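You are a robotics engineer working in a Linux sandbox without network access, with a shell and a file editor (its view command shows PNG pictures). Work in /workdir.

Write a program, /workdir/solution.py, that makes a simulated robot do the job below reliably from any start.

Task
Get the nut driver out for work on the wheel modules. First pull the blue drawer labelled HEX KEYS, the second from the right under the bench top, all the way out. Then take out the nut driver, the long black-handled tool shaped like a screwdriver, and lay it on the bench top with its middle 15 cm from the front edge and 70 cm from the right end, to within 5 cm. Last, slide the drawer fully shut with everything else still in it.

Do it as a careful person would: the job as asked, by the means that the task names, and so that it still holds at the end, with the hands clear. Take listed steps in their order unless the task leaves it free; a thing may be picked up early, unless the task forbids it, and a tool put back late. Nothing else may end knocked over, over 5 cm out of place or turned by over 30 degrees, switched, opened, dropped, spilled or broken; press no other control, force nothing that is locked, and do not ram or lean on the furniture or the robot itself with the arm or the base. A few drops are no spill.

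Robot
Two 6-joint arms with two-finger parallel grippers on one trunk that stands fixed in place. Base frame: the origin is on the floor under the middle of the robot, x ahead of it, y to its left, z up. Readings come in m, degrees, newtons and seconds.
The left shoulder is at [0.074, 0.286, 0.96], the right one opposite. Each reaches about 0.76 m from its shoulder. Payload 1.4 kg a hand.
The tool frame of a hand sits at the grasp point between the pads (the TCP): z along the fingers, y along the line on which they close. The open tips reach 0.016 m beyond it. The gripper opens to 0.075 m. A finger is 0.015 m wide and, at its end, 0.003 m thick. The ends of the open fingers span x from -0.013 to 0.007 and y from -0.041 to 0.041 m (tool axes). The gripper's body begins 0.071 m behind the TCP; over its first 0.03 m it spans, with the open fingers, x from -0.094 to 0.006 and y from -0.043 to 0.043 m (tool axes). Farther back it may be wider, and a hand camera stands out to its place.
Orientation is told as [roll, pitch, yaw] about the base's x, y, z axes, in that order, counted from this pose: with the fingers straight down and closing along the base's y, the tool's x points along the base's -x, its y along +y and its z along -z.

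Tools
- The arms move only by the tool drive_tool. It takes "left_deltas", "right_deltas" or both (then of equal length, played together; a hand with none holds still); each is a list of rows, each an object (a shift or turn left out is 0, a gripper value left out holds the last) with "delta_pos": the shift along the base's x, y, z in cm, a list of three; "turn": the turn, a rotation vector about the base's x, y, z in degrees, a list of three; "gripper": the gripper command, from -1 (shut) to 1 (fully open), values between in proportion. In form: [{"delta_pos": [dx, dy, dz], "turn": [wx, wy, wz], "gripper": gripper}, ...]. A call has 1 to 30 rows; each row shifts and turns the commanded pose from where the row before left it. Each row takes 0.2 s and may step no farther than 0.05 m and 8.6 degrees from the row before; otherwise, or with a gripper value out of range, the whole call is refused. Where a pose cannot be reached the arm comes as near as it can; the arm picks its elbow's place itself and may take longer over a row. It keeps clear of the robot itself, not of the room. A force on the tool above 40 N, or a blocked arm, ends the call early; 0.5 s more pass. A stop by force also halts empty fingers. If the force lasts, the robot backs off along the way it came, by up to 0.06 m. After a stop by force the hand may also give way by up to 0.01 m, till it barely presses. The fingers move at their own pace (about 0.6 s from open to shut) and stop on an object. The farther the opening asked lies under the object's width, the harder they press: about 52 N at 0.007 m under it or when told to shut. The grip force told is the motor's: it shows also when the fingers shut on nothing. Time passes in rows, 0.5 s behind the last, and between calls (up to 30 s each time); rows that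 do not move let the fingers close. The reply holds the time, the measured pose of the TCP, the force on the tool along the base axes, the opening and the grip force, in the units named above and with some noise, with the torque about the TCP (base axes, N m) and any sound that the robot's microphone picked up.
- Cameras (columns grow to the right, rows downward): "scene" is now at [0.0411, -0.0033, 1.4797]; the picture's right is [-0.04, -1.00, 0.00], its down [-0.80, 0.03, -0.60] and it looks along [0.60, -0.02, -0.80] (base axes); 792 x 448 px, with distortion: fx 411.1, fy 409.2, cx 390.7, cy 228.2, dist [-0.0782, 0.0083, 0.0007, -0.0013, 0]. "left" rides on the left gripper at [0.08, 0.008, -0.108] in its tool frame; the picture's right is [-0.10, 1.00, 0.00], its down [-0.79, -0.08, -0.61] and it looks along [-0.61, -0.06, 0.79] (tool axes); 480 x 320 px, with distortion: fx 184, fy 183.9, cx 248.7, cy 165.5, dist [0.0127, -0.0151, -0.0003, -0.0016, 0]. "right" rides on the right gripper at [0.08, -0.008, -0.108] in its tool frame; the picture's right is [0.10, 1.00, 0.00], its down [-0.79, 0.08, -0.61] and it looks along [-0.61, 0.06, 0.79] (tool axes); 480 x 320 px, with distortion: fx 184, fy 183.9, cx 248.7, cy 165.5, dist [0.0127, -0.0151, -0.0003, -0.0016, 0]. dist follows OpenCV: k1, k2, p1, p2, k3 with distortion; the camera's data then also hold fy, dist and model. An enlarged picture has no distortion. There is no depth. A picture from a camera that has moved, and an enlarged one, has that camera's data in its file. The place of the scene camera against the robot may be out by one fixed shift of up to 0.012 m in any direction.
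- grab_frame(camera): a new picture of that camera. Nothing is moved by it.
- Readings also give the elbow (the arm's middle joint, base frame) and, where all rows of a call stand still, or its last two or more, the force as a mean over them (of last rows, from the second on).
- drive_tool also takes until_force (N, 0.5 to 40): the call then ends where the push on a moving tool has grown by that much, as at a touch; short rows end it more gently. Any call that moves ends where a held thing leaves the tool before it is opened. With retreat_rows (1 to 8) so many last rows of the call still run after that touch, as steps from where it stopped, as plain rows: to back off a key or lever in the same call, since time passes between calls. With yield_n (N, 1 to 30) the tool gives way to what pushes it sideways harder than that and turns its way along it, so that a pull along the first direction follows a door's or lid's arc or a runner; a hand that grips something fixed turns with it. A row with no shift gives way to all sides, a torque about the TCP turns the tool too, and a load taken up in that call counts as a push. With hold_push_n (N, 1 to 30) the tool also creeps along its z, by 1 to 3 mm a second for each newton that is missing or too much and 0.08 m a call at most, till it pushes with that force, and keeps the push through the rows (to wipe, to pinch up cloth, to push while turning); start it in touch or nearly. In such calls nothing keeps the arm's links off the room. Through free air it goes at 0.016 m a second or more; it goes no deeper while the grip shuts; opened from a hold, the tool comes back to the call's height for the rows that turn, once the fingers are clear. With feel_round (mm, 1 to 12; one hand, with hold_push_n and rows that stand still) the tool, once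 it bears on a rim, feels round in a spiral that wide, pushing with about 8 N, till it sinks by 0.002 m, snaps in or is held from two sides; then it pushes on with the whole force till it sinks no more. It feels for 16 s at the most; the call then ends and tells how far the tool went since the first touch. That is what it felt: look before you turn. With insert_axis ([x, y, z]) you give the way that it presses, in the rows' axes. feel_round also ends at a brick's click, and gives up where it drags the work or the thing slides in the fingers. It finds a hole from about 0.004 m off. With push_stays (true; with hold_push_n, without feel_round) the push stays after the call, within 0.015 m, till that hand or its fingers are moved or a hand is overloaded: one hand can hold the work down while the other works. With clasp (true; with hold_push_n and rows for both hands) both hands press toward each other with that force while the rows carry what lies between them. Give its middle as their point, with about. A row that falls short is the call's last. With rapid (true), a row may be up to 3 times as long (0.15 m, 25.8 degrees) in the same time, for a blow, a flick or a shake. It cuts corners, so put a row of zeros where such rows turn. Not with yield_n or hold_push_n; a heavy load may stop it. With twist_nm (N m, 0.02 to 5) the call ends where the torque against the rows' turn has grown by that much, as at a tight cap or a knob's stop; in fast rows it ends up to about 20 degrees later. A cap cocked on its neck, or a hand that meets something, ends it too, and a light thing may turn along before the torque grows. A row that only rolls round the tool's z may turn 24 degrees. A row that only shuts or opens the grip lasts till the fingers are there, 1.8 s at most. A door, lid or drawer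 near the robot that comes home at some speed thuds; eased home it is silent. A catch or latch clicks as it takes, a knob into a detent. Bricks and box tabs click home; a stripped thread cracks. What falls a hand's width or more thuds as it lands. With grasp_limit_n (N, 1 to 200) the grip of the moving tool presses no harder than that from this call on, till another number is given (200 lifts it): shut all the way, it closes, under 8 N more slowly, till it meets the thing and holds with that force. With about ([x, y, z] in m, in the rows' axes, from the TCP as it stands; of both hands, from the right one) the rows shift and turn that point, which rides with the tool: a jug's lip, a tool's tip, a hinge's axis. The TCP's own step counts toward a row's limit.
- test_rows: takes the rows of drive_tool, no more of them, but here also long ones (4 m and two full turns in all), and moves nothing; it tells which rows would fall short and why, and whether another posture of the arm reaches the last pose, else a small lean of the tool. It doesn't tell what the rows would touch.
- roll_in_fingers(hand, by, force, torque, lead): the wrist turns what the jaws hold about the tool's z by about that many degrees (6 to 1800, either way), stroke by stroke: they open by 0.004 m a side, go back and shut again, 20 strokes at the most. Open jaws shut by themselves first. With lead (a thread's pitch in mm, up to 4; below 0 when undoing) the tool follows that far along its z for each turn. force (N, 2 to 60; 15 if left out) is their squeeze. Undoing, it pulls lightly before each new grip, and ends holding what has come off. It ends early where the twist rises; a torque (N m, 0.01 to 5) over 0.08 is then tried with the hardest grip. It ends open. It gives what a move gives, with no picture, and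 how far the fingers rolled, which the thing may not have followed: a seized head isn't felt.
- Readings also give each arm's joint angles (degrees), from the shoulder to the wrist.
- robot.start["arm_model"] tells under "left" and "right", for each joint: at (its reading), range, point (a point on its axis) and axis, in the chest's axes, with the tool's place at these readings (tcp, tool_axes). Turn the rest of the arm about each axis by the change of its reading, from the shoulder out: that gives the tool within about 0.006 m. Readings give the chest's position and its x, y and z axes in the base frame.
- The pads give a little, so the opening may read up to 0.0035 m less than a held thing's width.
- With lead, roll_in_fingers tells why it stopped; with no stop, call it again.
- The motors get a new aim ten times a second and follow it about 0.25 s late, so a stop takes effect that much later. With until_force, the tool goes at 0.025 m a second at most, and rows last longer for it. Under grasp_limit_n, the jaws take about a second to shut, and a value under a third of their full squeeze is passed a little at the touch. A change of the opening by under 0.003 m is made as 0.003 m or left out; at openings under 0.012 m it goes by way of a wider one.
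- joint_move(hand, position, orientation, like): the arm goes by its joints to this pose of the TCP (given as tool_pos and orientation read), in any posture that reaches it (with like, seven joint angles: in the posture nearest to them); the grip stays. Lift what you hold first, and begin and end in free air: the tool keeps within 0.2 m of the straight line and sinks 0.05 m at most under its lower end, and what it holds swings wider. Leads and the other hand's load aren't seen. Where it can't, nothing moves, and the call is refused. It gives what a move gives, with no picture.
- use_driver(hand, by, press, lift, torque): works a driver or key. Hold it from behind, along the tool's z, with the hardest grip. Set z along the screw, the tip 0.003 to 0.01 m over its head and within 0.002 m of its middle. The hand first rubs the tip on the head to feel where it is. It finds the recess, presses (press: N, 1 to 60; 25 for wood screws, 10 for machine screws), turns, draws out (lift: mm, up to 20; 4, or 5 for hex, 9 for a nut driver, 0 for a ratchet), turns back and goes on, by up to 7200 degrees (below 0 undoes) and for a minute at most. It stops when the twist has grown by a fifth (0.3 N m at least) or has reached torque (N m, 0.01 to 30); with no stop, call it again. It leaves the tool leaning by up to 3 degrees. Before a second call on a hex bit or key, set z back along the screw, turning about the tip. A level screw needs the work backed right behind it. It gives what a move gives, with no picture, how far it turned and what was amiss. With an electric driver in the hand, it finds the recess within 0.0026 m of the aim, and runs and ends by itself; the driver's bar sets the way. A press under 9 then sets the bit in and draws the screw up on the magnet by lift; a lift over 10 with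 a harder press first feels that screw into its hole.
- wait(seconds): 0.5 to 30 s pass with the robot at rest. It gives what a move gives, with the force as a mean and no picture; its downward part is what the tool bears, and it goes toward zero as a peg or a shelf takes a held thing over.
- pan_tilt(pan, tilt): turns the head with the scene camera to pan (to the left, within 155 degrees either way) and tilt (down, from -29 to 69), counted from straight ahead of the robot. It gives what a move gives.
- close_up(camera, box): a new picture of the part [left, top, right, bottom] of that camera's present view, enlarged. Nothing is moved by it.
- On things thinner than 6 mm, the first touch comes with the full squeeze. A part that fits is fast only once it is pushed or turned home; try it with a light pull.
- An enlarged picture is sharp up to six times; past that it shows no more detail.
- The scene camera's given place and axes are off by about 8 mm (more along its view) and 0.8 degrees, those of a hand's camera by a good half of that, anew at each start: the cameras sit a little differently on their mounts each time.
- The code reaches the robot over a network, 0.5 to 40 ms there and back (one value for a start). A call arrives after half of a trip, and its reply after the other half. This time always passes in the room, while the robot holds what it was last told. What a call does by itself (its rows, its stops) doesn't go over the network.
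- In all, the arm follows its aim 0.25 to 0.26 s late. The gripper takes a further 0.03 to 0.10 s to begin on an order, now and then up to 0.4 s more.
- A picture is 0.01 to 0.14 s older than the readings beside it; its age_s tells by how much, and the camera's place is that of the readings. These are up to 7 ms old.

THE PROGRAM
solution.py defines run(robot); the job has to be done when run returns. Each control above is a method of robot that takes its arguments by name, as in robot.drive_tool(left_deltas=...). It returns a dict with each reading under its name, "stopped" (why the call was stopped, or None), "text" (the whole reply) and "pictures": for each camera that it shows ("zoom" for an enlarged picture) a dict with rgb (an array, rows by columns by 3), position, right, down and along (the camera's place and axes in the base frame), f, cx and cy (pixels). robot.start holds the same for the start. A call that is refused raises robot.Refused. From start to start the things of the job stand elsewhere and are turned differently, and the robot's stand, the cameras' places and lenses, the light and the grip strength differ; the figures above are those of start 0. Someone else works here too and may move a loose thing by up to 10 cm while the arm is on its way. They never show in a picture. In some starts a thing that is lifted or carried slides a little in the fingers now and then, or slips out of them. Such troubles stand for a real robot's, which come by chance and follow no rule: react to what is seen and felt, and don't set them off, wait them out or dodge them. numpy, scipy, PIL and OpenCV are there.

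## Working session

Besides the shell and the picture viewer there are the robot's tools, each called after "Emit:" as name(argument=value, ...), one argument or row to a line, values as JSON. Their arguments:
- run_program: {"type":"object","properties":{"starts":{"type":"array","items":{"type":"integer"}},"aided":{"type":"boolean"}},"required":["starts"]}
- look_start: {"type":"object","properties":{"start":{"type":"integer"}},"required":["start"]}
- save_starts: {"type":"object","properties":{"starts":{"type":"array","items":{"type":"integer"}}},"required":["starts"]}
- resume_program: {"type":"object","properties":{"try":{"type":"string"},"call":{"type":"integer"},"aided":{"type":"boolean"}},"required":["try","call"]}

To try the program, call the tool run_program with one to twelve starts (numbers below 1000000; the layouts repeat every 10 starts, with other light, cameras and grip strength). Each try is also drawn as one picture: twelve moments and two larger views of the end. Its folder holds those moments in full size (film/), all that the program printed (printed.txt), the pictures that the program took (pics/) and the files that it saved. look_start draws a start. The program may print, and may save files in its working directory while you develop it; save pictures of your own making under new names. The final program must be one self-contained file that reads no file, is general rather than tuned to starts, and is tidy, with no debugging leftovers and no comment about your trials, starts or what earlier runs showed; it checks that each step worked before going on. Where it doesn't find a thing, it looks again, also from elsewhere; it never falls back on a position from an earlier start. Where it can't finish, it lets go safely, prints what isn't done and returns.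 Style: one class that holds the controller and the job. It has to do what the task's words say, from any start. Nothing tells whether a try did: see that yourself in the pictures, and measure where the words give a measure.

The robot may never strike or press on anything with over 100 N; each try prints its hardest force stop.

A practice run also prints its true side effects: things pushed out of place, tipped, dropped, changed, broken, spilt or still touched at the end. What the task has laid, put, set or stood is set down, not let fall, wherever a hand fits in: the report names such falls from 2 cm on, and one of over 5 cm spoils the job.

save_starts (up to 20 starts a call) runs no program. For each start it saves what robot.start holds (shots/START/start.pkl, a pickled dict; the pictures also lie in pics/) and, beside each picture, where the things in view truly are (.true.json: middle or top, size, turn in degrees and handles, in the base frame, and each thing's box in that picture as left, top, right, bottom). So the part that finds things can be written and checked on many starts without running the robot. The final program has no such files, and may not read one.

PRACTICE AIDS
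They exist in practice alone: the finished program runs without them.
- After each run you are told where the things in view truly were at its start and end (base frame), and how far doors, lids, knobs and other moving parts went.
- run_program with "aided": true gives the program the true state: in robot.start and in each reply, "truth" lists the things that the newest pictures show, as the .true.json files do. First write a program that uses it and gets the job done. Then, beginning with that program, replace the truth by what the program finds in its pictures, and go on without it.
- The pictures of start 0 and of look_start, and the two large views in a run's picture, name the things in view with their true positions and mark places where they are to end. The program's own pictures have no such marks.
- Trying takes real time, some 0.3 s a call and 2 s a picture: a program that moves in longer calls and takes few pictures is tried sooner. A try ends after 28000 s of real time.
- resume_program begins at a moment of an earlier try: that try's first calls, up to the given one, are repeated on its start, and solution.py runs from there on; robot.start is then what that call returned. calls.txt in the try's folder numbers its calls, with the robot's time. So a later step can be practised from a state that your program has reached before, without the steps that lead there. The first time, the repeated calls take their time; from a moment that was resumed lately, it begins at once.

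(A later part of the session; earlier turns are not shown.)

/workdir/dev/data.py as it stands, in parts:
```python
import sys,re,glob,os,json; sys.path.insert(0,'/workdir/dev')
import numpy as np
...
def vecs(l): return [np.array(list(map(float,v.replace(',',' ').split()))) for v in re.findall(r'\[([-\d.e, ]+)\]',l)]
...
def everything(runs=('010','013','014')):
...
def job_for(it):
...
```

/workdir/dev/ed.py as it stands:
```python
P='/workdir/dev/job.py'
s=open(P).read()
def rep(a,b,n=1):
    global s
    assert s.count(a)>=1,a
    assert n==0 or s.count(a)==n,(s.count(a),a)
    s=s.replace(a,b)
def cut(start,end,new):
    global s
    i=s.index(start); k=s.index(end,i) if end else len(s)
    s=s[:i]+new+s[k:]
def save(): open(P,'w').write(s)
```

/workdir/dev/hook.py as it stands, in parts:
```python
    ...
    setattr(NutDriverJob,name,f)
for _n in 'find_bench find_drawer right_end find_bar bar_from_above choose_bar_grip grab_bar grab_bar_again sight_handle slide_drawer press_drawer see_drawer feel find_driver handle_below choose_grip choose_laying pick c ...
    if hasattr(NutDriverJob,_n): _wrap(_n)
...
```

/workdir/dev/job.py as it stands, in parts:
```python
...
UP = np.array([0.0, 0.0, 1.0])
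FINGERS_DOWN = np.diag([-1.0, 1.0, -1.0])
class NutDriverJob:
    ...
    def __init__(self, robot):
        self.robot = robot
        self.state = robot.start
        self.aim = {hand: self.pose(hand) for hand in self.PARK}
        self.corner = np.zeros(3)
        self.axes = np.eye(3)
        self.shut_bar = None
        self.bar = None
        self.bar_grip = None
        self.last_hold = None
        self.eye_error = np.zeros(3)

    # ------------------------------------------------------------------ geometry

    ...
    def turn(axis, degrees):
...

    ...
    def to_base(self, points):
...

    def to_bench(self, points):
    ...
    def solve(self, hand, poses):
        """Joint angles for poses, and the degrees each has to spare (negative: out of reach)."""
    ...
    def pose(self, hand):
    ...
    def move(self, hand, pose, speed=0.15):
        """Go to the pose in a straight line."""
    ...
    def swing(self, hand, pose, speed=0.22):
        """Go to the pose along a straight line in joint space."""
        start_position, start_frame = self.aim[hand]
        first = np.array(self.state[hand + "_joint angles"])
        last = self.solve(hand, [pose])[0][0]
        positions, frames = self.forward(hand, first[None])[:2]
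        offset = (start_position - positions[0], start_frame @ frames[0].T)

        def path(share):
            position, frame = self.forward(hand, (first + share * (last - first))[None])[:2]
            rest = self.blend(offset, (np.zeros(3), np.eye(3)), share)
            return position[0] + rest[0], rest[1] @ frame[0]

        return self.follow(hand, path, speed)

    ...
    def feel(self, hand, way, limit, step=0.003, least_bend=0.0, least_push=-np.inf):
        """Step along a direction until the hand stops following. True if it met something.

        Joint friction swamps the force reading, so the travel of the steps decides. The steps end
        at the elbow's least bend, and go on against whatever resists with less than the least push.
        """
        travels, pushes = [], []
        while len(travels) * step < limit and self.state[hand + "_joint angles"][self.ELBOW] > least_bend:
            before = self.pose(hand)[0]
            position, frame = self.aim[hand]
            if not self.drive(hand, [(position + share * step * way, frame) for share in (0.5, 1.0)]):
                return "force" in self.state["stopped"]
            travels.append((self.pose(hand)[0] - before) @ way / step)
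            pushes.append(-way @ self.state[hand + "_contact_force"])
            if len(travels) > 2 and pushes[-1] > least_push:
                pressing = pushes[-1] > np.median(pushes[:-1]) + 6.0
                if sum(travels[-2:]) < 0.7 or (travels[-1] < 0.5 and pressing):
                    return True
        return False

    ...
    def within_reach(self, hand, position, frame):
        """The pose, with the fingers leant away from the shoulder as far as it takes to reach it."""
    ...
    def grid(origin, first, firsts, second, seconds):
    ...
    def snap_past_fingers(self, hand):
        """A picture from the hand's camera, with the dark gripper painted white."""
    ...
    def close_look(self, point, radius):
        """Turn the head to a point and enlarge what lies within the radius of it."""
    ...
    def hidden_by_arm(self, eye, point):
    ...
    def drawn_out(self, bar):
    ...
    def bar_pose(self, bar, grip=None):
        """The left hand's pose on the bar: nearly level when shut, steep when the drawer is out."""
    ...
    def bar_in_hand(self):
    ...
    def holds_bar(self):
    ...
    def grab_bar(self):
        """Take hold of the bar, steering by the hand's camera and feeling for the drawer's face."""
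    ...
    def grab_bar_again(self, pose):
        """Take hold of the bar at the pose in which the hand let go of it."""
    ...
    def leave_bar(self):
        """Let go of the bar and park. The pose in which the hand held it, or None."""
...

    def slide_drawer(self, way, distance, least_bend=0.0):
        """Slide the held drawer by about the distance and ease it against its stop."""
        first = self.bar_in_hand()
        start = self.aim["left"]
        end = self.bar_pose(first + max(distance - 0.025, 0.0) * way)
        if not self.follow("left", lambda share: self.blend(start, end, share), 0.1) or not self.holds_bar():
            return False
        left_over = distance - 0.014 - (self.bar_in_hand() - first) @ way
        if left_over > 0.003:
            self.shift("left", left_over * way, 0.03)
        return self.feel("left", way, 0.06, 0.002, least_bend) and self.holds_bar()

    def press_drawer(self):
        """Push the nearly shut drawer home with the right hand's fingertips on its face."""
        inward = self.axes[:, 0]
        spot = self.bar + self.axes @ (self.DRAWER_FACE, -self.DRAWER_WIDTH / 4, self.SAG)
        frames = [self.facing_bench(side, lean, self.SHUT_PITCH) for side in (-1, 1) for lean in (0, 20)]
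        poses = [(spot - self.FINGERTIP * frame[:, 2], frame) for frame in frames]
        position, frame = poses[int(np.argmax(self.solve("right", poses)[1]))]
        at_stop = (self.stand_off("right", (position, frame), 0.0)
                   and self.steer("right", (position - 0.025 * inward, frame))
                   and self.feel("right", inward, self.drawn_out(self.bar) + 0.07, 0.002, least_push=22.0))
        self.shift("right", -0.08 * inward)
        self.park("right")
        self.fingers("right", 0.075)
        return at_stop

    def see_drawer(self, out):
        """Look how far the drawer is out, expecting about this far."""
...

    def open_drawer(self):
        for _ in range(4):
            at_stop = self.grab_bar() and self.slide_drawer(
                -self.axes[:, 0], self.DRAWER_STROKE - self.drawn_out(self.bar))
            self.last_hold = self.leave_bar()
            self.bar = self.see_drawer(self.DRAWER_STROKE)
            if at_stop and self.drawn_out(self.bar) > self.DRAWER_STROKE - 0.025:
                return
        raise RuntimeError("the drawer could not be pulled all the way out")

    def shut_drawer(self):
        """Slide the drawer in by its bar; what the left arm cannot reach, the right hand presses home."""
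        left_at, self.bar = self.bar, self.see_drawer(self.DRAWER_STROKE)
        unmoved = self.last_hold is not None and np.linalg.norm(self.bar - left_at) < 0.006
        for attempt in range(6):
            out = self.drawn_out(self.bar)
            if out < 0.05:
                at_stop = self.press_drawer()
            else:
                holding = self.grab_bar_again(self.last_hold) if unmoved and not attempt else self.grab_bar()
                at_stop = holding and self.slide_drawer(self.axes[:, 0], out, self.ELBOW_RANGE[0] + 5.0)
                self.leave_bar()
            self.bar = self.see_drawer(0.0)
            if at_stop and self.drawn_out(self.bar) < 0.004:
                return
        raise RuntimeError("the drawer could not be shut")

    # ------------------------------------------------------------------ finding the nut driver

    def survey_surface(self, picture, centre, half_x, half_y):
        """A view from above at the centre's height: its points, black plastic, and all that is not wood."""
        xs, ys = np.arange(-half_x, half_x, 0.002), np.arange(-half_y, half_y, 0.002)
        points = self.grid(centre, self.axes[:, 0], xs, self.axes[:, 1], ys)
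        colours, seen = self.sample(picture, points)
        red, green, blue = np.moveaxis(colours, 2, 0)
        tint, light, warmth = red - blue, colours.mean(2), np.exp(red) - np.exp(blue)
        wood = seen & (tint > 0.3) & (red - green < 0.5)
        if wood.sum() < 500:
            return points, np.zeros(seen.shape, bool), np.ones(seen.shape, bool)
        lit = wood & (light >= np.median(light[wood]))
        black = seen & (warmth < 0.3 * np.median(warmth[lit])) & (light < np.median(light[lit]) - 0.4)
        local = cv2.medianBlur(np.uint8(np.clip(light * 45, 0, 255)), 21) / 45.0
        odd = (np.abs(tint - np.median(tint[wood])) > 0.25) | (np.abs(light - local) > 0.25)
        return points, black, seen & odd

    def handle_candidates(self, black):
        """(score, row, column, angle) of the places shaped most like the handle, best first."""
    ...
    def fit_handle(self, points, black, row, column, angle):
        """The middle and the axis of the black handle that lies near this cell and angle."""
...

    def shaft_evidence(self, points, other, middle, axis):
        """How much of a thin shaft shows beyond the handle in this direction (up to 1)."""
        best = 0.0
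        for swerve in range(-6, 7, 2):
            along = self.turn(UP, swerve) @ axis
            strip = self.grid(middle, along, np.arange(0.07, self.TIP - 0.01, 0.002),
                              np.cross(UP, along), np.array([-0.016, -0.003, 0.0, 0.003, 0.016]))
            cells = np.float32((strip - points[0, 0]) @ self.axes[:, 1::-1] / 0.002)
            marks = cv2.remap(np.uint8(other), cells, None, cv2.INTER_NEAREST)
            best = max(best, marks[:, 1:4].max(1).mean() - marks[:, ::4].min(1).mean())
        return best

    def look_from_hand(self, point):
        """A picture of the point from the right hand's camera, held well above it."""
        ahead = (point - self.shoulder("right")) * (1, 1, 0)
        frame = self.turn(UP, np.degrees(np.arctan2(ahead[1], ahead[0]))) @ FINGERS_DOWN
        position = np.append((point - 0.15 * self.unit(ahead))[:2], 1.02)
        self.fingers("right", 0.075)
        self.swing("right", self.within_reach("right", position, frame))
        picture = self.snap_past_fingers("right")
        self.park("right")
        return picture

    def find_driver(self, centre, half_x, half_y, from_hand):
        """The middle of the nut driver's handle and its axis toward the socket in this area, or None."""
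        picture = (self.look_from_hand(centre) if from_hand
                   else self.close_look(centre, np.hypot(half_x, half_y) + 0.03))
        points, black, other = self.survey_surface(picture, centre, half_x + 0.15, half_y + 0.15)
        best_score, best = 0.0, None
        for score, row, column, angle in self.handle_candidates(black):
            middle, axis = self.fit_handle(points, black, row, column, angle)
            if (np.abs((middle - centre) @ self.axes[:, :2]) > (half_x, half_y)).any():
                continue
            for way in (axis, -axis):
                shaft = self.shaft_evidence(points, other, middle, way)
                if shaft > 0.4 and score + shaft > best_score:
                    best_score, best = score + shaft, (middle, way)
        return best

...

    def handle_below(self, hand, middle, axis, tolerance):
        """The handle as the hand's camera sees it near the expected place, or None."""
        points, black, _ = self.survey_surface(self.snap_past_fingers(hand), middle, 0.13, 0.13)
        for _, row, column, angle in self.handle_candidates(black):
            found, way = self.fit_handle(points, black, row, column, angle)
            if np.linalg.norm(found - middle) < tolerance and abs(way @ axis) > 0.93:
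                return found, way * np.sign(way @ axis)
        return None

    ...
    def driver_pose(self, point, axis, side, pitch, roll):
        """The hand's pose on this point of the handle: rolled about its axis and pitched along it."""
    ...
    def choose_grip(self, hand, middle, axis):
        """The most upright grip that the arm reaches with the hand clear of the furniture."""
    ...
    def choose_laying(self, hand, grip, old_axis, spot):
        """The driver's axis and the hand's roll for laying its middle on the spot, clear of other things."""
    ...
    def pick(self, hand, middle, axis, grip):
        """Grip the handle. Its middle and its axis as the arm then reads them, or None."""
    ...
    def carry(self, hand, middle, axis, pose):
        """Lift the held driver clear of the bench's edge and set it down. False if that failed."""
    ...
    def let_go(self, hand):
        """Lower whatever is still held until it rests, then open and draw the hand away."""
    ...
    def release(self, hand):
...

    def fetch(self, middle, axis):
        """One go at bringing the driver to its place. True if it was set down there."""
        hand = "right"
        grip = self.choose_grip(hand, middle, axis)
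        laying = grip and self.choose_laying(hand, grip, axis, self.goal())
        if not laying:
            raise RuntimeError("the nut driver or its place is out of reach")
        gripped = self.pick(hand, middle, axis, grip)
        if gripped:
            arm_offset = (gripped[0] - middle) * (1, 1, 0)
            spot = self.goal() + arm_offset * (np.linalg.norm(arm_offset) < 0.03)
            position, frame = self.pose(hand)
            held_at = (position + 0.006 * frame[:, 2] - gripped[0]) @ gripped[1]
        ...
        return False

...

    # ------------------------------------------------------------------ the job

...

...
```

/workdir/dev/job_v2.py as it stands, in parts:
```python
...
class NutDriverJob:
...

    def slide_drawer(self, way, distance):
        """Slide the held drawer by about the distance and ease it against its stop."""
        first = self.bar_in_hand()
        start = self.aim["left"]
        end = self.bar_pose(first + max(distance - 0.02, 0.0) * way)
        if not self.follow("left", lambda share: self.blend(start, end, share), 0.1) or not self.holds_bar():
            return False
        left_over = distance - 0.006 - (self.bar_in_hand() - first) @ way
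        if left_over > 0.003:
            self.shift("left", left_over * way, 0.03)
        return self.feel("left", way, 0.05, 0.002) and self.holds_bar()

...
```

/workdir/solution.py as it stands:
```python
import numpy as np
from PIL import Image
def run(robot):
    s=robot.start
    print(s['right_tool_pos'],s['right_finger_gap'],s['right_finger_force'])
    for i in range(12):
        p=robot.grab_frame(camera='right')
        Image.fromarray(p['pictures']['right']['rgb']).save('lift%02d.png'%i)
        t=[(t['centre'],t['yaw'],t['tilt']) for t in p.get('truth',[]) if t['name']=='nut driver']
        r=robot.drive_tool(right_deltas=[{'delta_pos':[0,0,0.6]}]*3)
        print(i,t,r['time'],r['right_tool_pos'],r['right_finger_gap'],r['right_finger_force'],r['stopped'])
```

```bash
cd /workdir; for r in 014_start4 014_start18 014_start11 014_start16; do echo $r; grep -B6 'passed its limit' runs/$r/log.txt | grep -v '!!' | cut -c1-140; done;  for r in 014_start13; do echo $r; awk '/grab_bar_again/{f=1} f{print}' runs/$r/log.txt | cut -c1-150 | grep -v truth; done
```

```text
014_start4
      #38 t50.3 l n2 [0.6312, -0.1086, 0.7012] [70.8, 0.1, -135.3] F [-4.4, 4.5, 3.9] g 0.056 q [ 37  92   0  54 -37  83 -93]
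      #39 t51.3 l n2 [0.6336, -0.1106, 0.6985] [70.7, 0.1, -135.3] F [-5.6, 5.7, 5.3] g 0.056 q [ 37  94   0  51 -35  83 -93]
      #40 t52.2 l n2 [0.6365, -0.1129, 0.6987] [70.8, 0.1, -135.2] F [-10.6, 8.3, 8.9] g 0.056 q [ 37  95   0  49 -34  83 -93]
      #41 t53.2 l n2 [0.6372, -0.114, 0.6972] [71.0, 0.3, -134.9] F [-10.1, 8.3, 7.9] g 0.056 q [ 38  96   0  47 -34  83 -93]
      #42 t54.1 l n2 [0.6386, -0.1149, 0.6958] [71.7, 0.7, -134.3] F [-20.7, 15.2, 11.8] g 0.056 q [ 38  97   0  45 -34  84 -93]
      #43 t55.2 l n2 [0.6391, -0.1145, 0.6966] [72.9, 1.1, -133.9] F [-10.3, 8.3, 6.4] g 0.056 q [ 38  98   0  45 -35  84 -93]
--
      #142 t195.6 l n2 [0.6347, -0.1095, 0.6993] [65.4, -1.9, -134.3] F [-13.2, 9.4, 7.9] g 0.01 q [ 37  91   0  51 -27  83 -91]
      #143 t196.5 l n2 [0.6365, -0.1114, 0.6991] [65.3, -1.9, -134.3] F [-12.3, 10.2, 7.2] g 0.01 q [ 37  92   0  49 -26  83 -91]
      #144 t197.4 l n2 [0.6376, -0.1127, 0.6991] [65.3, -1.9, -134.3] F [-13.8, 11.1, 8.1] g 0.01 q [ 37  92   0  48 -25  83 -91]
      #145 t198.4 l n2 [0.6387, -0.1134, 0.6987] [65.3, -1.9, -134.3] F [-17.1, 13.4, 9.6] g 0.01 q [ 37  93   0  47 -24  83 -91]
      #146 t199.3 l n2 [0.6395, -0.1147, 0.6989] [65.3, -1.9, -134.3] F [-17.6, 14.2, 9.5] g 0.01 q [ 38  93   0  46 -24  83 -91]
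      #147 t200.5 l n2 [0.64, -0.1139, 0.6991] [65.6, -2.0, -134.2] F [-8.6, 6.0, 4.9] g 0.01 q [ 37  93   0  46 -24  83 -91]
014_start18
      #31 t50.0 l n1 [0.3472, 0.1548, 0.7419] [26.2, -0.6, -131.1] F [12.5, -4.7, -24.7] g 0.0118 q [ 32  25   0 151 -22  86 -98]
      #32 t51.8 l n6 [0.331, 0.1729, 0.7419] [25.5, -0.3, -131.0] F [12.7, -4.3, -25.9] g 0.0118 q [ 31  23   0 156 -24  85 -99]
      #33 t52.7 l n2 [0.3293, 0.174, 0.7416] [25.5, -0.1, -130.9] F [13.1, -3.9, -27.9] g 0.0118 q [ 31  23   0 156 -24  86 -99]
      #34 t53.6 l n2 [0.3279, 0.1747, 0.7419] [25.5, -0.2, -131.0] F [15.7, -6.1, -31.9] g 0.0118 q [ 31  23   0 157 -25  86 -99]
      #35 t54.6 l n2 [0.3272, 0.1756, 0.7414] [25.4, -0.3, -131.0] F [15.5, -6.8, -33.2] g 0.0118 q [ 31  23   0 157 -25  85 -99]
      #36 t55.4 l n2 [0.3296, 0.1759, 0.7402] [26.0, -0.2, -130.5] F [1.1, -0.4, -4.0] g 0.0118 q [ 31  24   0 157 -26  86 -99]
014_start11
      #211 t278.8 l n2 [0.6299, -0.0933, 0.7128] [-65.1, -5.5, 53.3] F [-12.2, 8.9, 6.7] g 0.0109 q [ 30  86   0  57 -28  86  82]
      #212 t279.7 l n2 [0.6313, -0.0949, 0.7128] [-65.1, -5.5, 53.3] F [-12.3, 10.4, 5.7] g 0.0109 q [ 30  86   0  56 -28  86  82]
      #213 t280.6 l n2 [0.6328, -0.0961, 0.713] [-65.1, -5.5, 53.3] F [-11.8, 9.6, 6.6] g 0.0109 q [ 30  87   0  55 -27  86  82]
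      #214 t281.6 l n2 [0.6337, -0.0969, 0.7128] [-65.0, -5.5, 53.3] F [-17.6, 13.0, 8.3] g 0.0109 q [ 30  87   0  54 -27  86  82]
      #215 t282.7 l n2 [0.6333, -0.0966, 0.7131] [-64.7, -5.5, 52.6] F [-2.7, 2.8, 1.5] g 0.0109 q [ 30  87   0  54 -26  86  82]
014_start16
      #136 t196.9 l n2 [0.6656, -0.0424, 0.7334] [-67.5, -2.3, 52.1] F [-11.6, 6.2, 6.4] g 0.0121 q [ 23  86   0  55 -27  77  82]
      #137 t197.9 l n2 [0.6677, -0.0445, 0.7336] [-67.5, -2.2, 52.2] F [-2.5, 2.1, 2.8] g 0.0121 q [ 23  87   0  53 -27  77  82]
      #138 t198.8 l n2 [0.6685, -0.0454, 0.7334] [-67.6, -2.2, 52.1] F [-13.3, 6.8, 8.0] g 0.0121 q [ 23  87   0  52 -26  77  82]
      #139 t199.8 l n2 [0.67, -0.0468, 0.7333] [-67.6, -2.2, 52.1] F [-15.4, 8.3, 8.6] g 0.0121 q [ 23  88   0  51 -26  77  82]
      #140 t200.8 l n2 [0.6711, -0.0483, 0.7333] [-67.7, -2.2, 52.1] F [-14.7, 8.0, 8.1] g 0.0121 q [ 23  88   0  50 -25  77  82]
      #141 t202.0 l n2 [0.6706, -0.0485, 0.7342] [-67.4, -1.4, 51.1] F [4.1, -1.5, -2.2] g 0.0121 q [ 23  88   0  49 -24  76  82]
014_start13
.grab_bar_again(([0.368 0.15  0.732],z[ 0.33 -0.35 -0.88])) -> True  [#107 0.3s]
      #108 t164.3 l n30 [0.6356, -0.1168, 0.7297] [61.9, 0.9, -135.6] F [-11.8, 9.8, 6.3] g 0.0118 q [ 38  85   0  52 -19  84 -94]
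      #109 t165.8 l n5 [0.6484, -0.1305, 0.7295] [62.0, 0.9, -135.6] F [-16.0, 12.3, 8.0] g 0.0118 q [ 38  92   0  37 -11  84 -94]
..feel(left,[ 0.704 -0.71   0.   ],0.060,0.002,40.000) -> False  [#109 0.0s]
.slide_drawer([ 0.704 -0.71   0.   ],0.404,40.000) -> False  [#109 0.1s]
      #110 t166.8 l n2 [0.6485, -0.1305, 0.7303] [61.6, 1.0, -135.7] F [-5.8, 4.6, 1.9] g 0.0118 q [ 38  92   0  36 -10  84 -94]
      #111 t168.1 l n1 [0.6485, -0.13, 0.7302] [61.5, 1.0, -135.6] F [-0.2, -0.1, 0.3] g 0.0397 q [ 38  92   0  36 -10  84 -94]
      #112 t169.6 l n5 [0.6077, -0.0923, 0.7511] [60.7, 0.8, -135.5] F [6.8, -5.0, -5.7] g 0.0397 q [ 38  73   0  73 -26  84 -94]
      #113 t172.5 l n11 [0.6103, -0.0924, 0.9404] [60.9, 0.8, -135.6] F [-1.6, 1.2, -2.7] g 0.0397 q [ 38  49   0  72  -2  83 -95]
      #114 t179.2 l n30 [0.2259, 0.4515, 1.0195] [11.2, -11.8, -1.9] F [3.2, 2.9, 3.5] g 0.0397 q [-34 -17   0 110  71  92 -35]
      #115 t179.9 l n1 [0.2246, 0.4511, 1.0202] [11.3, -11.9, -1.8] F [2.8, 0.2, 2.2] g 0.0397 q [-34 -17   0 110  71  92 -35]
.park(left) -> None  [#115 0.3s]
      #117 close_up {'camera': 'scene', 'box': [322, 160, 458, 296]}
...find_bar({pic},[ 0.69  -0.122  0.724],0.040,0.050) -> [ 0.686 -0.119  0.721]  [#117 0.1s]
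..bar_from_above([ 0.69  -0.122  0.724],0.040,0.050) -> [ 0.684 -0.118  0.724]  [#117 0.1s]
.see_drawer(0.000) -> [ 0.684 -0.118  0.724]  [#117 0.1s]
out 0.007246759697518603
      #118 t182.5 r n1 [0.25, -0.4803, 1.0182] [-11.3, -11.3, 1.0] F [-0.8, 0.8, -1.5] g 0.0 q [-36  -9   0 104  69  92 -37]
      #119 t187.0 r n19 [0.5069, -0.1789, 0.9134] [-71.2, -7.1, 63.6] F [0.3, -0.2, 2.2] g 0.0 q [ 35  30   0 119 -25 144 -55]
      #120 t189.1 r n8 [0.53, -0.1903, 0.7718] [-71.3, -6.5, 63.4] F [-2.2, -1.6, 3.9] g 0.0 q [ 32  58   0 112 -50 142 -58]
      #121 t191.0 r n7 [0.5876, -0.2043, 0.7428] [-71.9, -7.2, 63.5] F [-4.1, -1.1, 4.9] g 0.0 q [ 26  69   0  97 -49 137 -62]
      #122 t192.0 r n2 [0.5896, -0.2057, 0.743] [-71.9, -7.3, 63.5] F [-4.1, -0.2, 3.0] g 0.0 q [ 26  69   0  97 -49 137 -62]
      #123 t192.9 r n2 [0.5905, -0.2068, 0.7419] [-71.8, -7.2, 63.5] F [-2.6, -1.2, 2.6] g 0.0 q [ 26  69   0  97 -49 137 -62]
      #124 t193.8 r n2 [0.5913, -0.2094, 0.7418] [-71.7, -7.1, 63.5] F [-2.6, 0.7, 2.2] g 0.0 q [ 26  69   0  97 -49 136 -62]
      #125 t194.7 r n2 [0.5927, -0.2107, 0.7417] [-71.7, -7.1, 63.5] F [-3.6, -1.1, 3.2] g 0.0 q [ 25  69   0  97 -49 136 -62]
      #126 t195.6 r n2 [0.5949, -0.2124, 0.7423] [-71.8, -7.1, 63.5] F [-3.0, -1.3, 2.6] g 0.0 q [ 25  69   0  96 -49 136 -63]
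      #127 t196.5 r n2 [0.5955, -0.2127, 0.7427] [-71.8, -7.2, 63.5] F [-3.2, -1.0, 1.9] g 0.0 q [ 25  69   0  96 -49 136 -63]
      #128 t197.4 r n2 [0.597, -0.2148, 0.7423] [-71.8, -7.2, 63.5] F [-1.9, -0.8, 1.6] g 0.0 q [ 25  69   0  96 -49 136 -63]
      #129 t198.3 r n2 [0.5992, -0.2156, 0.7426] [-71.8, -7.2, 63.5] F [-1.5, -0.3, 2.2] g 0.0 q [ 24  69   0  96 -49 136 -63]
      #130 t199.3 r n2 [0.602, -0.2167, 0.7428] [-71.9, -7.3, 63.5] F [-3.8, -0.9, 3.6] g 0.0 q [ 24  70   0  95 -49 135 -63]
      #131 t200.2 r n2 [0.6027, -0.218, 0.7429] [-71.9, -7.1, 63.6] F [-2.7, 0.9, 2.9] g 0.0 q [ 24  70   0  95 -49 135 -64]
      #132 t201.1 r n2 [0.6027, -0.218, 0.7428] [-71.9, -7.1, 63.6] F [-3.5, 0.6, 3.5] g 0.0 q [ 24  70   0  95 -49 135 -64]
      #133 t202.0 r n2 [0.6028, -0.2182, 0.7428] [-71.8, -7.0, 63.6] F [-3.9, 1.3, 2.1] g 0.0 q [ 24  70   0  95 -49 135 -64]
      #134 t202.9 r n2 [0.603, -0.2183, 0.7426] [-71.8, -6.8, 63.7] F [-6.4, 0.7, 4.6] g 0.0 q [ 24  70   0  95 -49 135 -64]
      #135 t203.8 r n2 [0.6032, -0.2183, 0.7426] [-71.8, -6.7, 63.8] F [-5.6, 2.4, 1.3] g 0.0 q [ 24  70   0  95 -48 135 -64]
      #136 t204.8 r n2 [0.6032, -0.2179, 0.7423] [-71.7, -6.6, 63.8] F [-8.2, 0.4, 4.3] g 0.0 q [ 24  70   0  95 -48 135 -64]
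      #137 t205.8 r n2 [0.6036, -0.2181, 0.7418] [-71.6, -6.2, 63.8] F [-14.5, 1.6, 7.7] g 0.0 q [ 24  70   0  94 -48 135 -64]
      #138 t206.7 r n2 [0.6038, -0.2181, 0.7415] [-71.6, -6.0, 63.8] F [-10.6, 1.9, 5.2] g 0.0 q [ 24  70   0  94 -48 135 -64]
      #139 t207.6 r n2 [0.6045, -0.218, 0.7414] [-71.6, -6.0, 63.8] F [-10.1, 2.1, 4.6] g 0.0 q [ 24  70   0  94 -48 135 -64]
      #140 t208.5 r n2 [0.6048, -0.2181, 0.7412] [-71.6, -5.9, 63.9] F [-10.8, 1.9, 4.8] g 0.0 q [ 24  70   0  94 -48 135 -65]
      #141 t209.4 r n2 [0.6053, -0.2181, 0.7407] [-71.6, -5.7, 64.0] F [-11.6, 4.4, 6.3] g 0.0 q [ 24  70   0  94 -48 135 -65]
      #142 t210.3 r n2 [0.6057, -0.2182, 0.7405] [-71.5, -5.6, 64.0] F [-12.3, 3.3, 6.6] g 0.0 q [ 24  70   0  94 -48 135 -65]
      #143 t211.3 r n2 [0.6071, -0.2192, 0.7402] [-71.5, -5.5, 64.1] F [-11.7, 5.2, 5.5] g 0.0 q [ 24  70   0  93 -48 135 -65]
      #144 t212.2 r n2 [0.6086, -0.2204, 0.7398] [-71.5, -5.3, 64.1] F [-11.9, 5.0, 5.3] g 0.0 q [ 23  71   0  93 -47 134 -65]
      #145 t213.1 r n2 [0.6095, -0.2211, 0.74] [-71.4, -5.3, 64.1] F [-12.9, 4.8, 5.1] g 0.0 q [ 23  71   0  93 -47 134 -65]
      #146 t214.0 r n2 [0.6098, -0.2212, 0.74] [-71.5, -5.3, 64.1] F [-12.9, 5.6, 4.9] g 0.0 q [ 23  71   0  93 -47 134 -66]
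      #147 t214.9 r n2 [0.6099, -0.2213, 0.7396] [-71.4, -5.0, 64.1] F [-18.2, 3.7, 8.8] g 0.0 q [ 23  71   0  93 -47 134 -66]
      #148 t215.8 r n2 [0.61, -0.2214, 0.7397] [-71.4, -5.0, 64.1] F [-17.2, 4.8, 7.9] g 0.0 q [ 23  71   0  93 -47 134 -66]
      #149 t216.8 r n2 [0.61, -0.2214, 0.7393] [-71.4, -4.6, 64.0] F [-20.0, 5.9, 9.1] g 0.0 q [ 23  71   0  92 -47 135 -66]
      #150 t217.7 r n2 [0.6102, -0.2215, 0.7393] [-71.4, -4.5, 63.9] F [-20.1, 6.0, 8.6] g 0.0 q [ 23  71   0  92 -47 135 -66]
      #151 t218.6 r n2 [0.6104, -0.2217, 0.739] [-71.4, -4.2, 63.9] F [-22.0, 6.8, 9.4] g 0.0 q [ 23  71   0  92 -46 135 -66]
      #152 t219.5 r n2 [0.6109, -0.2214, 0.7388] [-71.4, -4.0, 63.8] F [-21.1, 6.6, 8.0] g 0.0 q [ 23  71   0  92 -46 135 -66]
      #153 t220.4 r n2 [0.611, -0.2214, 0.7386] [-71.3, -3.9, 63.8] F [-22.2, 7.4, 8.9] g 0.0 q [ 23  71   0  92 -46 135 -66]
      #154 t221.3 r n2 [0.6114, -0.2215, 0.7381] [-71.3, -3.6, 63.7] F [-23.6, 6.8, 10.4] g 0.0 q [ 23  72   0  91 -46 135 -66]
      #155 t222.2 r n2 [0.6119, -0.2212, 0.7377] [-71.3, -3.5, 63.7] F [-22.8, 6.2, 10.2] g 0.0 q [ 23  72   0  91 -46 135 -66]
      #156 t223.2 r n2 [0.6124, -0.2208, 0.7372] [-71.3, -3.3, 63.7] F [-24.6, 7.5, 9.4] g 0.0 q [ 23  72   0  91 -45 135 -66]
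..feel(right,[ 0.704 -0.71   0.   ],0.077,0.002) -> True  [#156 0.1s]
      #157 t225.1 r n7 [0.5809, -0.2013, 0.7309] [-70.8, -5.8, 63.8] F [5.2, 0.6, -5.3] g 0.0 q [ 27  70   0  97 -48 137 -62]
      #158 t228.2 r n12 [0.58, -0.2017, 0.9461] [-70.6, -5.6, 63.7] F [0.1, -1.2, -2.7] g 0.0 q [ 27  34   0 102 -17 138 -62]
      #159 t232.8 r n20 [0.2498, -0.4779, 1.0168] [-11.6, -11.3, 1.6] F [0.4, 1.6, -1.9] g 0.0 q [-36 -10   0 105  68  92 -37]
..park(right) -> None  [#159 0.3s]
      #160 t233.9 r n1 [0.2491, -0.4779, 1.0168] [-11.4, -11.3, 1.4] F [1.6, -0.5, 0.0] g 0.0749 q [-36 -10   0 105  69  92 -37]
.press_drawer() -> True  [#160 0.6s]
      #162 close_up {'camera': 'scene', 'box': [322, 160, 458, 296]}
...find_bar({pic},[ 0.69  -0.122  0.724],0.040,0.050) -> [ 0.681 -0.133  0.725]  [#162 0.2s]
..bar_from_above([ 0.69  -0.122  0.724],0.040,0.050) -> [ 0.681 -0.133  0.724]  [#162 0.2s]
.see_drawer(0.000) -> [ 0.681 -0.133  0.724]  [#162 0.2s]
out -0.0013597495238919823
shut_drawer() -> None  [#162 1.7s]
      #164 close_up {'camera': 'scene', 'box': [245, 82, 536, 373]}
find_driver([ 0.668 -0.397  0.875],0.200,0.300,False) -> ([ 0.622 -0.46   0.875],[0.379 0.925 0.   ])  [#164 0.8s]
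```

```bash
cd /workdir; for r in runs/010_start* runs/013_start* runs/014_start*; do echo -n "$(basename $r) $(grep '^grip' $r/log.txt) "; awk '/grab_bar\(\) ->/{f=1;n=0} f&&/ l n/{n++; if(n==2){print; exit}}' $r/log.txt | cut -c1-130;  grep -B1 -m1 'grab_bar() ->' $r/log.txt | head -1 | cut -c1-60; done
```

```text
010_start0 grip (-1, 0, 20)       #34 t51.1 l n1 [0.3877, 0.103, 0.7263] [28.7, -0.7, -134.3] F [11.2, -5.4, -16.2] g 0.0119 q [ 35  36   0 138 -22  85 -98]
      #32 t43.7 l n1 [0.6413, -0.1505, 0.7284] [69.8, -0.8, 
010_start1 grip (1, 0, 20)       #31 t39.9 l n1 [0.3787, 0.1556, 0.7173] [-30.0, -0.6, 44.4] F [6.1, -8.0, -4.1] g 0.0113 q [ 11  38   0 137 -21  74  59]
      #29 t32.6 l n1 [0.633, -0.094, 0.7149] [-69.6, -1.5, 4
010_start2 grip (1, 0, 20)       #37 t50.0 l n1 [0.3861, 0.2336, 0.7214] [-29.1, -2.2, 44.4] F [10.1, -8.8, -9.6] g 0.0137 q [ -4  37   0 135 -14  70  44]
      #35 t42.7 l n1 [0.639, -0.0228, 0.7282] [-70.4, -0.6, 
013_start3 grip (-1, 0, 20)       #29 t47.8 l n1 [0.3961, 0.0968, 0.7294] [29.3, -0.7, -137.4] F [10.1, -9.0, -12.3] g 0.0119 q [  35   36    0  136  -21   83
      #27 t40.5 l n1 [0.6405, -0.1516, 0.727] [70.7, 0.7, -1
013_start4 grip (1, 10, 20)       #40 t59.3 l n14 [0.3969, 0.2159, 0.7142] [-33.0, -5.3, 51.3] F [8.0, -10.2, -3.9] g 0.012 q [  1  39   0 140 -29  74  55]
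      #38 t49.3 l n1 [0.6812, -0.0616, 0.7038] [-70.4, -1.3,
013_start5 grip (1, 0, 20)       #34 t49.5 l n1 [0.3825, 0.237, 0.7229] [-27.1, -0.8, 46.1] F [8.3, -8.7, -10.2] g 0.0126 q [ -4  36   0 135 -10  71  46]
      #32 t42.3 l n1 [0.6326, -0.025, 0.7311] [-69.1, 0.8, 4
013_start6 grip (1, 10, 20)       #38 t53.2 l n1 [0.4192, 0.2054, 0.7272] [-29.9, -10.6, 51.6] F [7.4, -6.3, -8.8] g 0.0127 q [  6  36   0 136 -22  82  57]
      #36 t45.9 l n1 [0.6718, -0.0521, 0.7325] [-69.6, -3.2,
013_start7 grip (1, 0, 20)       #32 t44.1 l n1 [0.3699, 0.1547, 0.7205] [-28.1, -1.8, 46.0] F [7.7, -7.3, -9.8] g 0.0112 q [ 12  36   0 139 -20  77  61]
      #30 t36.8 l n1 [0.625, -0.1074, 0.7277] [-69.9, 0.0, 4
013_start8 grip (1, 10, 20)       #30 t46.0 l n1 [0.4133, 0.2113, 0.7417] [-26.4, -12.2, 51.1] F [13.4, -5.1, -25.1] g 0.0131 q [  6  31   0 136 -15  85  56]
      #28 t38.7 l n1 [0.6619, -0.0583, 0.755] [-68.5, -3.1, 
013_start9 grip (1, 0, 20)       #32 t42.1 l n1 [0.3792, 0.1563, 0.7188] [-29.0, -2.3, 43.9] F [7.4, -10.3, -9.3] g 0.0112 q [ 12  37   0 137 -20  76  58]
      #30 t34.8 l n1 [0.6328, -0.1021, 0.725] [-70.7, -2.2, 
014_start10 grip (-1, 0)       #31 t51.0 l n9 [0.3716, 0.1341, 0.7223] [27.0, -1.4, -134.6] F [10.3, -7.5, -11.2] g 0.0115 q [  32   34    0  144  -24   83
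      #29 t42.1 l n1 [0.6488, -0.1442, 0.7279] [70.0, -0.7, 
014_start11 grip (1, 10)       #33 t48.0 l n10 [0.3526, 0.1753, 0.7137] [-30.2, -8.1, 48.6] F [6.9, -7.9, -6.0] g 0.0113 q [ 12  36   0 149 -35  82  60]
      #31 t38.8 l n1 [0.6339, -0.0986, 0.7128] [-71.3, -4.3,
014_start13 grip (-1, 0)       #28 t48.9 l n12 [0.3785, 0.1415, 0.7307] [28.1, 0.4, -136.4] F [10.9, -6.6, -12.6] g 0.0118 q [  30   32    0  145  -24   82
      #26 t39.4 l n1 [0.6517, -0.1363, 0.7279] [70.0, 0.6, -
014_start16 grip (1, 10)       #39 t57.1 l n1 [0.4234, 0.2044, 0.7278] [-30.5, -10.4, 50.0] F [11.1, -7.5, -10.8] g 0.0133 q [  5  36   0 135 -22  81  55]
      #37 t49.8 l n1 [0.6724, -0.0499, 0.7332] [-69.3, -3.2,
014_start18 grip (-1, 0)       #31 t50.0 l n1 [0.3472, 0.1548, 0.7419] [26.2, -0.6, -131.1] F [12.5, -4.7, -24.7] g 0.0118 q [ 32  25   0 151 -22  86 -98]
      #29 t42.7 l n1 [0.602, -0.1106, 0.7518] [68.7, -3.3, -
014_start4 grip (-1, 0)       #46 t65.5 l n10 [0.3656, 0.1603, 0.6994] [30.9, -1.6, -133.6] F [7.6, -8.7, -5.4] g 0.0104 q [  27   41    0  150  -40   80 
      #44 t56.3 l n1 [0.6404, -0.1157, 0.7001] [73.9, -1.5, 
```

```bash
cd /workdir; cat > /tmp/e.py <<'E'
import sys; sys.path.insert(0,'dev')
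import ed
from ed import rep,cut,save
rep('''                pressing = pushes[-1] > np.median(pushes[:-1]) + 6.0
                if sum(travels[-2:]) < 0.7 or (travels[-1] < 0.5 and pressing):
''','''                growth = pushes[-1] - np.median(pushes[:-1])
                if sum(travels[-2:]) < 0.7 or growth > (6.0 if travels[-1] < 0.5 else 16.0):
''')
cut('    def slide_drawer(','    def press_drawer(','''    def slide_drawer(self, way, distance):
        """Slide the held drawer in legs, each aimed anew so that no side force builds up."""
        first = self.bar_in_hand()
        for share in (0.3, 0.6, 0.9, 1.0):
            bar = self.bar_in_hand()
            ahead = share * max(distance, 0.0) - (bar - first) @ way
            if not (self.move("left", self.bar_pose(bar + ahead * way), 0.1) and self.holds_bar()):
                return False
        return True

''')
cut('    def open_drawer(','    # ------------------------------------------------------------------ finding the nut','''    def open_drawer(self):
        """Pull the drawer out and ease it against its stop."""
        outward = -self.axes[:, 0]
        for _ in range(4):
            distance = self.DRAWER_STROKE - self.drawn_out(self.bar) - 0.012
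            at_stop = (self.grab_bar() and self.slide_drawer(outward, distance)
                       and self.feel("left", outward, 0.06, 0.002) and self.holds_bar())
            self.last_hold = self.leave_bar()
            self.bar = self.see_drawer(self.DRAWER_STROKE)
            if at_stop and self.drawn_out(self.bar) > self.DRAWER_STROKE - 0.025:
                return
        raise RuntimeError("the drawer could not be pulled all the way out")

    def shut_drawer(self):
        """Slide the drawer in by its bar; the last bit, where the left arm is stretched, the right presses."""
        left_at, self.bar = self.bar, self.see_drawer(self.DRAWER_STROKE)
        unmoved = self.last_hold is not None and np.linalg.norm(self.bar - left_at) < 0.006
        for attempt in range(7):
            out, at_stop = self.drawn_out(self.bar), False
            if out < 0.05:
                at_stop = self.press_drawer()
            else:
                if self.grab_bar_again(self.last_hold) if unmoved and not attempt else self.grab_bar():
                    self.slide_drawer(self.axes[:, 0], out - 0.016)
                self.leave_bar()
            self.bar = self.see_drawer(0.01)
            if at_stop and self.drawn_out(self.bar) < 0.005:
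                return
        raise RuntimeError("the drawer could not be shut")

''')
rep('''        lit = wood & (light >= np.median(light[wood]))
        black = seen & (warmth < 0.3 * np.median(warmth[lit])) & (light < np.median(light[lit]) - 0.4)
''','''        black = (seen & (warmth < 0.3 * np.percentile(warmth[wood], 90))
                 & (light < np.percentile(light[wood], 75) - 0.4))
''')
cut('    def shaft_evidence(','    def look_from_hand(','''    def strip(self, points, mask, middle, axis, alongs, acrosses):
        """The mask's values at these distances from the middle along the axis (rows) and across it."""
        spots = self.grid(middle, axis, np.asarray(alongs), np.cross(UP, axis), np.asarray(acrosses))
        cells = np.float32((spots - points[0, 0]) @ self.axes[:, 1::-1] / 0.002)
        return cv2.remap(np.uint8(mask), cells, None, cv2.INTER_NEAREST)

    def shaft_evidence(self, points, other, middle, axis):
        """How much of a thin shaft shows beyond the handle in this direction (up to 1)."""
        best = 0.0
        for swerve in range(-6, 7, 2):
            marks = self.strip(points, other, middle, self.turn(UP, swerve) @ axis,
                               np.arange(0.07, self.TIP - 0.01, 0.002), (-0.016, -0.003, 0.0, 0.003, 0.016))
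            best = max(best, marks[:, 1:4].max(1).mean() - marks[:, ::4].min(1).mean())
        return best

''')
cut('    def find_driver(','    def handle_below(','''    def drivers_in(self, area, from_hand):
        """(score up to 2, handle's middle, axis toward the socket) of all that looks like the driver there."""
        centre, half_x, half_y = area
        picture = (self.look_from_hand(centre) if from_hand
                   else self.close_look(centre, np.hypot(half_x, half_y) + 0.03))
        points, black, other = self.survey_surface(picture, centre, half_x + 0.15, half_y + 0.15)
        finds = []
        for score, row, column, angle in self.handle_candidates(black):
            middle, axis = self.fit_handle(points, black, row, column, angle)
            width = 0.06 * self.strip(points, black, middle, axis, (-0.01, 0.0, 0.01),
                                      np.linspace(-0.029, 0.029, 30)).mean()
            outside = (np.abs((middle - centre) @ self.axes[:, :2]) > (half_x, half_y)).any()
            if outside or width > 0.047 or (not from_hand and self.hidden_by_arm(picture["position"], middle)):
                continue
            shaft, side = max((self.shaft_evidence(points, other, middle, side * axis), side) for side in (1, -1))
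            if shaft > 0.4:
                finds.append((score + shaft, middle, side * axis))
        return finds

    def find_driver(self, *areas):
        """The handle's middle, the axis toward the socket and whether the head saw it; None if not found.

        The head looks first, and the hand's camera as long as there is doubt.
        """
        best_score, best = 0.0, None
        for from_hand, area in itertools.product((False, True), areas):
            for score, middle, axis in self.drivers_in(area, from_hand):
                if score > best_score:
                    best_score, best = score, (middle, axis, not from_hand)
            if best_score > 1.5:
                break
        return best

    def goal(self):
        return self.to_base((*self.GOAL, self.TOP_Z + self.HANDLE_RADIUS))

    def bench_area(self):
        return self.goal(), 0.2, 0.3

    def drawer_area(self):
        x, y, _ = self.to_bench(self.bar)
        front = x + self.DRAWER_FACE + 0.01
        centre = self.to_base(((front + 0.1) / 2, y, self.DRAWER_FLOOR_Z + self.HANDLE_RADIUS))
        return centre, (0.1 - front) / 2, self.DRAWER_WIDTH / 2 - 0.01

''')
cut('    def fetch(','    # ------------------------------------------------------------------ the job','''    def fetch(self, middle, axis, seen_by_head):
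        """One go at bringing the driver to its place. True if it was set down there."""
        hand = "right"
        grip = self.choose_grip(hand, middle, axis)
        laying = grip and self.choose_laying(hand, grip, axis, self.goal())
        if not laying:
            raise RuntimeError("the nut driver or its place is out of reach")
        gripped = self.pick(hand, middle, axis, grip)
        if gripped:
            if seen_by_head and np.linalg.norm(gripped[0] - middle) < 0.03:
                self.arm_offset = gripped[0] - middle
            position, frame = self.pose(hand)
            held_at = (position + 0.006 * frame[:, 2] - gripped[0]) @ gripped[1]
            new_axis, roll = laying
            spot = self.goal() + self.arm_offset + (held_at - self.MIDDLE) * new_axis
            if self.carry(hand, *gripped, self.driver_pose(spot, new_axis, *grip[:2], roll)):
                self.release(hand)
                return True
        self.let_go(hand)
        return False

    def bring_to_place(self, driver, areas):
        """Fetch the driver until it has been set down and is seen to lie in its place."""
        layings = 0
        for _ in range(14):
            if driver is None:
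                raise RuntimeError("the nut driver was not found")
            set_down = self.fetch(*driver)
            layings += set_down
            driver = self.find_driver(*areas)
            if set_down and self.in_place(driver, 0.03 if layings < 3 else 0.042):
                return
        raise RuntimeError("the nut driver could not be laid in its place")

    def in_place(self, driver, tolerance):
        return driver is not None and np.linalg.norm(driver[0] + self.MIDDLE * driver[1] - self.goal()) < tolerance

    def lay_out_driver(self):
        self.bring_to_place(self.find_driver(self.drawer_area()), (self.bench_area(), self.drawer_area()))

    def check_driver(self):
        """Look once more at the driver, and lay it anew if it has been moved meanwhile."""
        driver = self.find_driver(self.bench_area())
        if not self.in_place(driver, 0.042):
            self.bring_to_place(driver, (self.bench_area(),))

''')
rep("        self.eye_error = np.zeros(3)\n","        self.eye_error = np.zeros(3)\n        self.arm_offset = np.zeros(3)  # from where the head sees a thing to where the right arm finds it\n")
save()
E
python3 /tmp/e.py; sed -i 's/feel find_driver handle/feel drivers_in find_driver handle/' dev/hook.py; cat > dev/t16.py <<'E'
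import sys; sys.path.insert(0,'/workdir/dev')
from data import *; from job import *
np.set_printoptions(precision=3,suppress=True,linewidth=200)
A=everything(); T=[]
for it in A:
    j,p=job_for(it); j.snap=lambda c:p; v=vecs(it['args']); rest=re.sub(r'\[.*?\]','',it['args']).split(','); t=it['truth']
    for h in j.PARK: j.state[h+'_joint angles']=j.solve(h,[j.within_reach(h,np.array(j.PARK[h]),FINGERS_DOWN)])[0][0]
    if it['kind']=='find_driver':
        j.close_look=lambda *a:p; j.look_from_hand=lambda *a:j.snap_past_fingers('right')
        r=j.drivers_in((v[0],float(rest[1]),float(rest[2])),rest[-1]=='True')
        should=t is not None and abs(t[1][2]-v[0][2])<0.03
        good=[x for x in r if should and np.linalg.norm(x[1]-t[1])<0.035]
        if len(good)!=should or len(r)!=len(good): print(it['start'],it['n'],should,r)
        T+=[round(float(g[0]),2) for g in good]
    elif not it['args'].endswith('0.035'):
        if j.handle_below('right',v[0],v[1],float(rest[-1])) is None: print('HB',it['start'],it['n'])
print(sorted(T)[:10],len(T))
E
python3 dev/t16.py; cat dev/job.py dev/hook.py > solution.py
```

```text
0 93 True []
5 98 True [(np.float64(1.962927758693695), array([ 0.569, -0.225,  0.875]), array([ 0.024, -1.   , -0.   ])), (np.float64(1.781494140625), array([0.636, 0.03 , 0.875]), array([0.699, 0.715, 0.   ]))]
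7 52 True [(np.float64(1.8740601539611816), array([0.418, 0.03 , 0.704]), array([ 0.599, -0.801,  0.   ])), (np.float64(1.7030266916498225), array([ 0.722, -0.097,  0.704]), array([0.724, 0.69 , 0.   ]))]
7 128 True [(np.float64(1.916214644908905), array([ 0.59 , -0.321,  0.875]), array([ 0.076, -0.997, -0.   ])), (np.float64(1.155542071829451), array([ 0.669, -0.524,  0.875]), array([-0.703,  0.711, -0.   ]))]
8 110 True [(np.float64(1.9679732918739319), array([ 0.599, -0.267,  0.875]), array([ 0.307, -0.952, -0.   ])), (np.float64(1.3900251033458304), array([ 0.711, -0.493,  0.875]), array([-0.711,  0.703, -0.   ]))]
11 86 True [(np.float64(1.970283329486847), array([ 0.518, -0.059,  0.704]), array([-0.762,  0.648,  0.   ])), (np.float64(1.159946194354524), array([ 0.565, -0.272,  0.704]), array([0.734, 0.679, 0.   ]))]
13 99 True []
13 164 True []
16 57 True [(np.float64(1.9641515612602234), array([0.449, 0.066, 0.704]), array([ 0.742, -0.67 , -0.   ])), (np.float64(1.2246277839579482), array([ 0.771, -0.039,  0.704]), array([0.741, 0.672, 0.   ]))]
16 84 True [(np.float64(1.9594345688819885), array([0.449, 0.066, 0.704]), array([ 0.744, -0.668, -0.   ])), (np.float64(1.2396692595583327), array([ 0.767, -0.043,  0.704]), array([ 0.753,  0.657, -0.   ]))]
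[1.86, 1.87, 1.87, 1.87, 1.87, 1.87, 1.87, 1.89, 1.9, 1.9] 63
```

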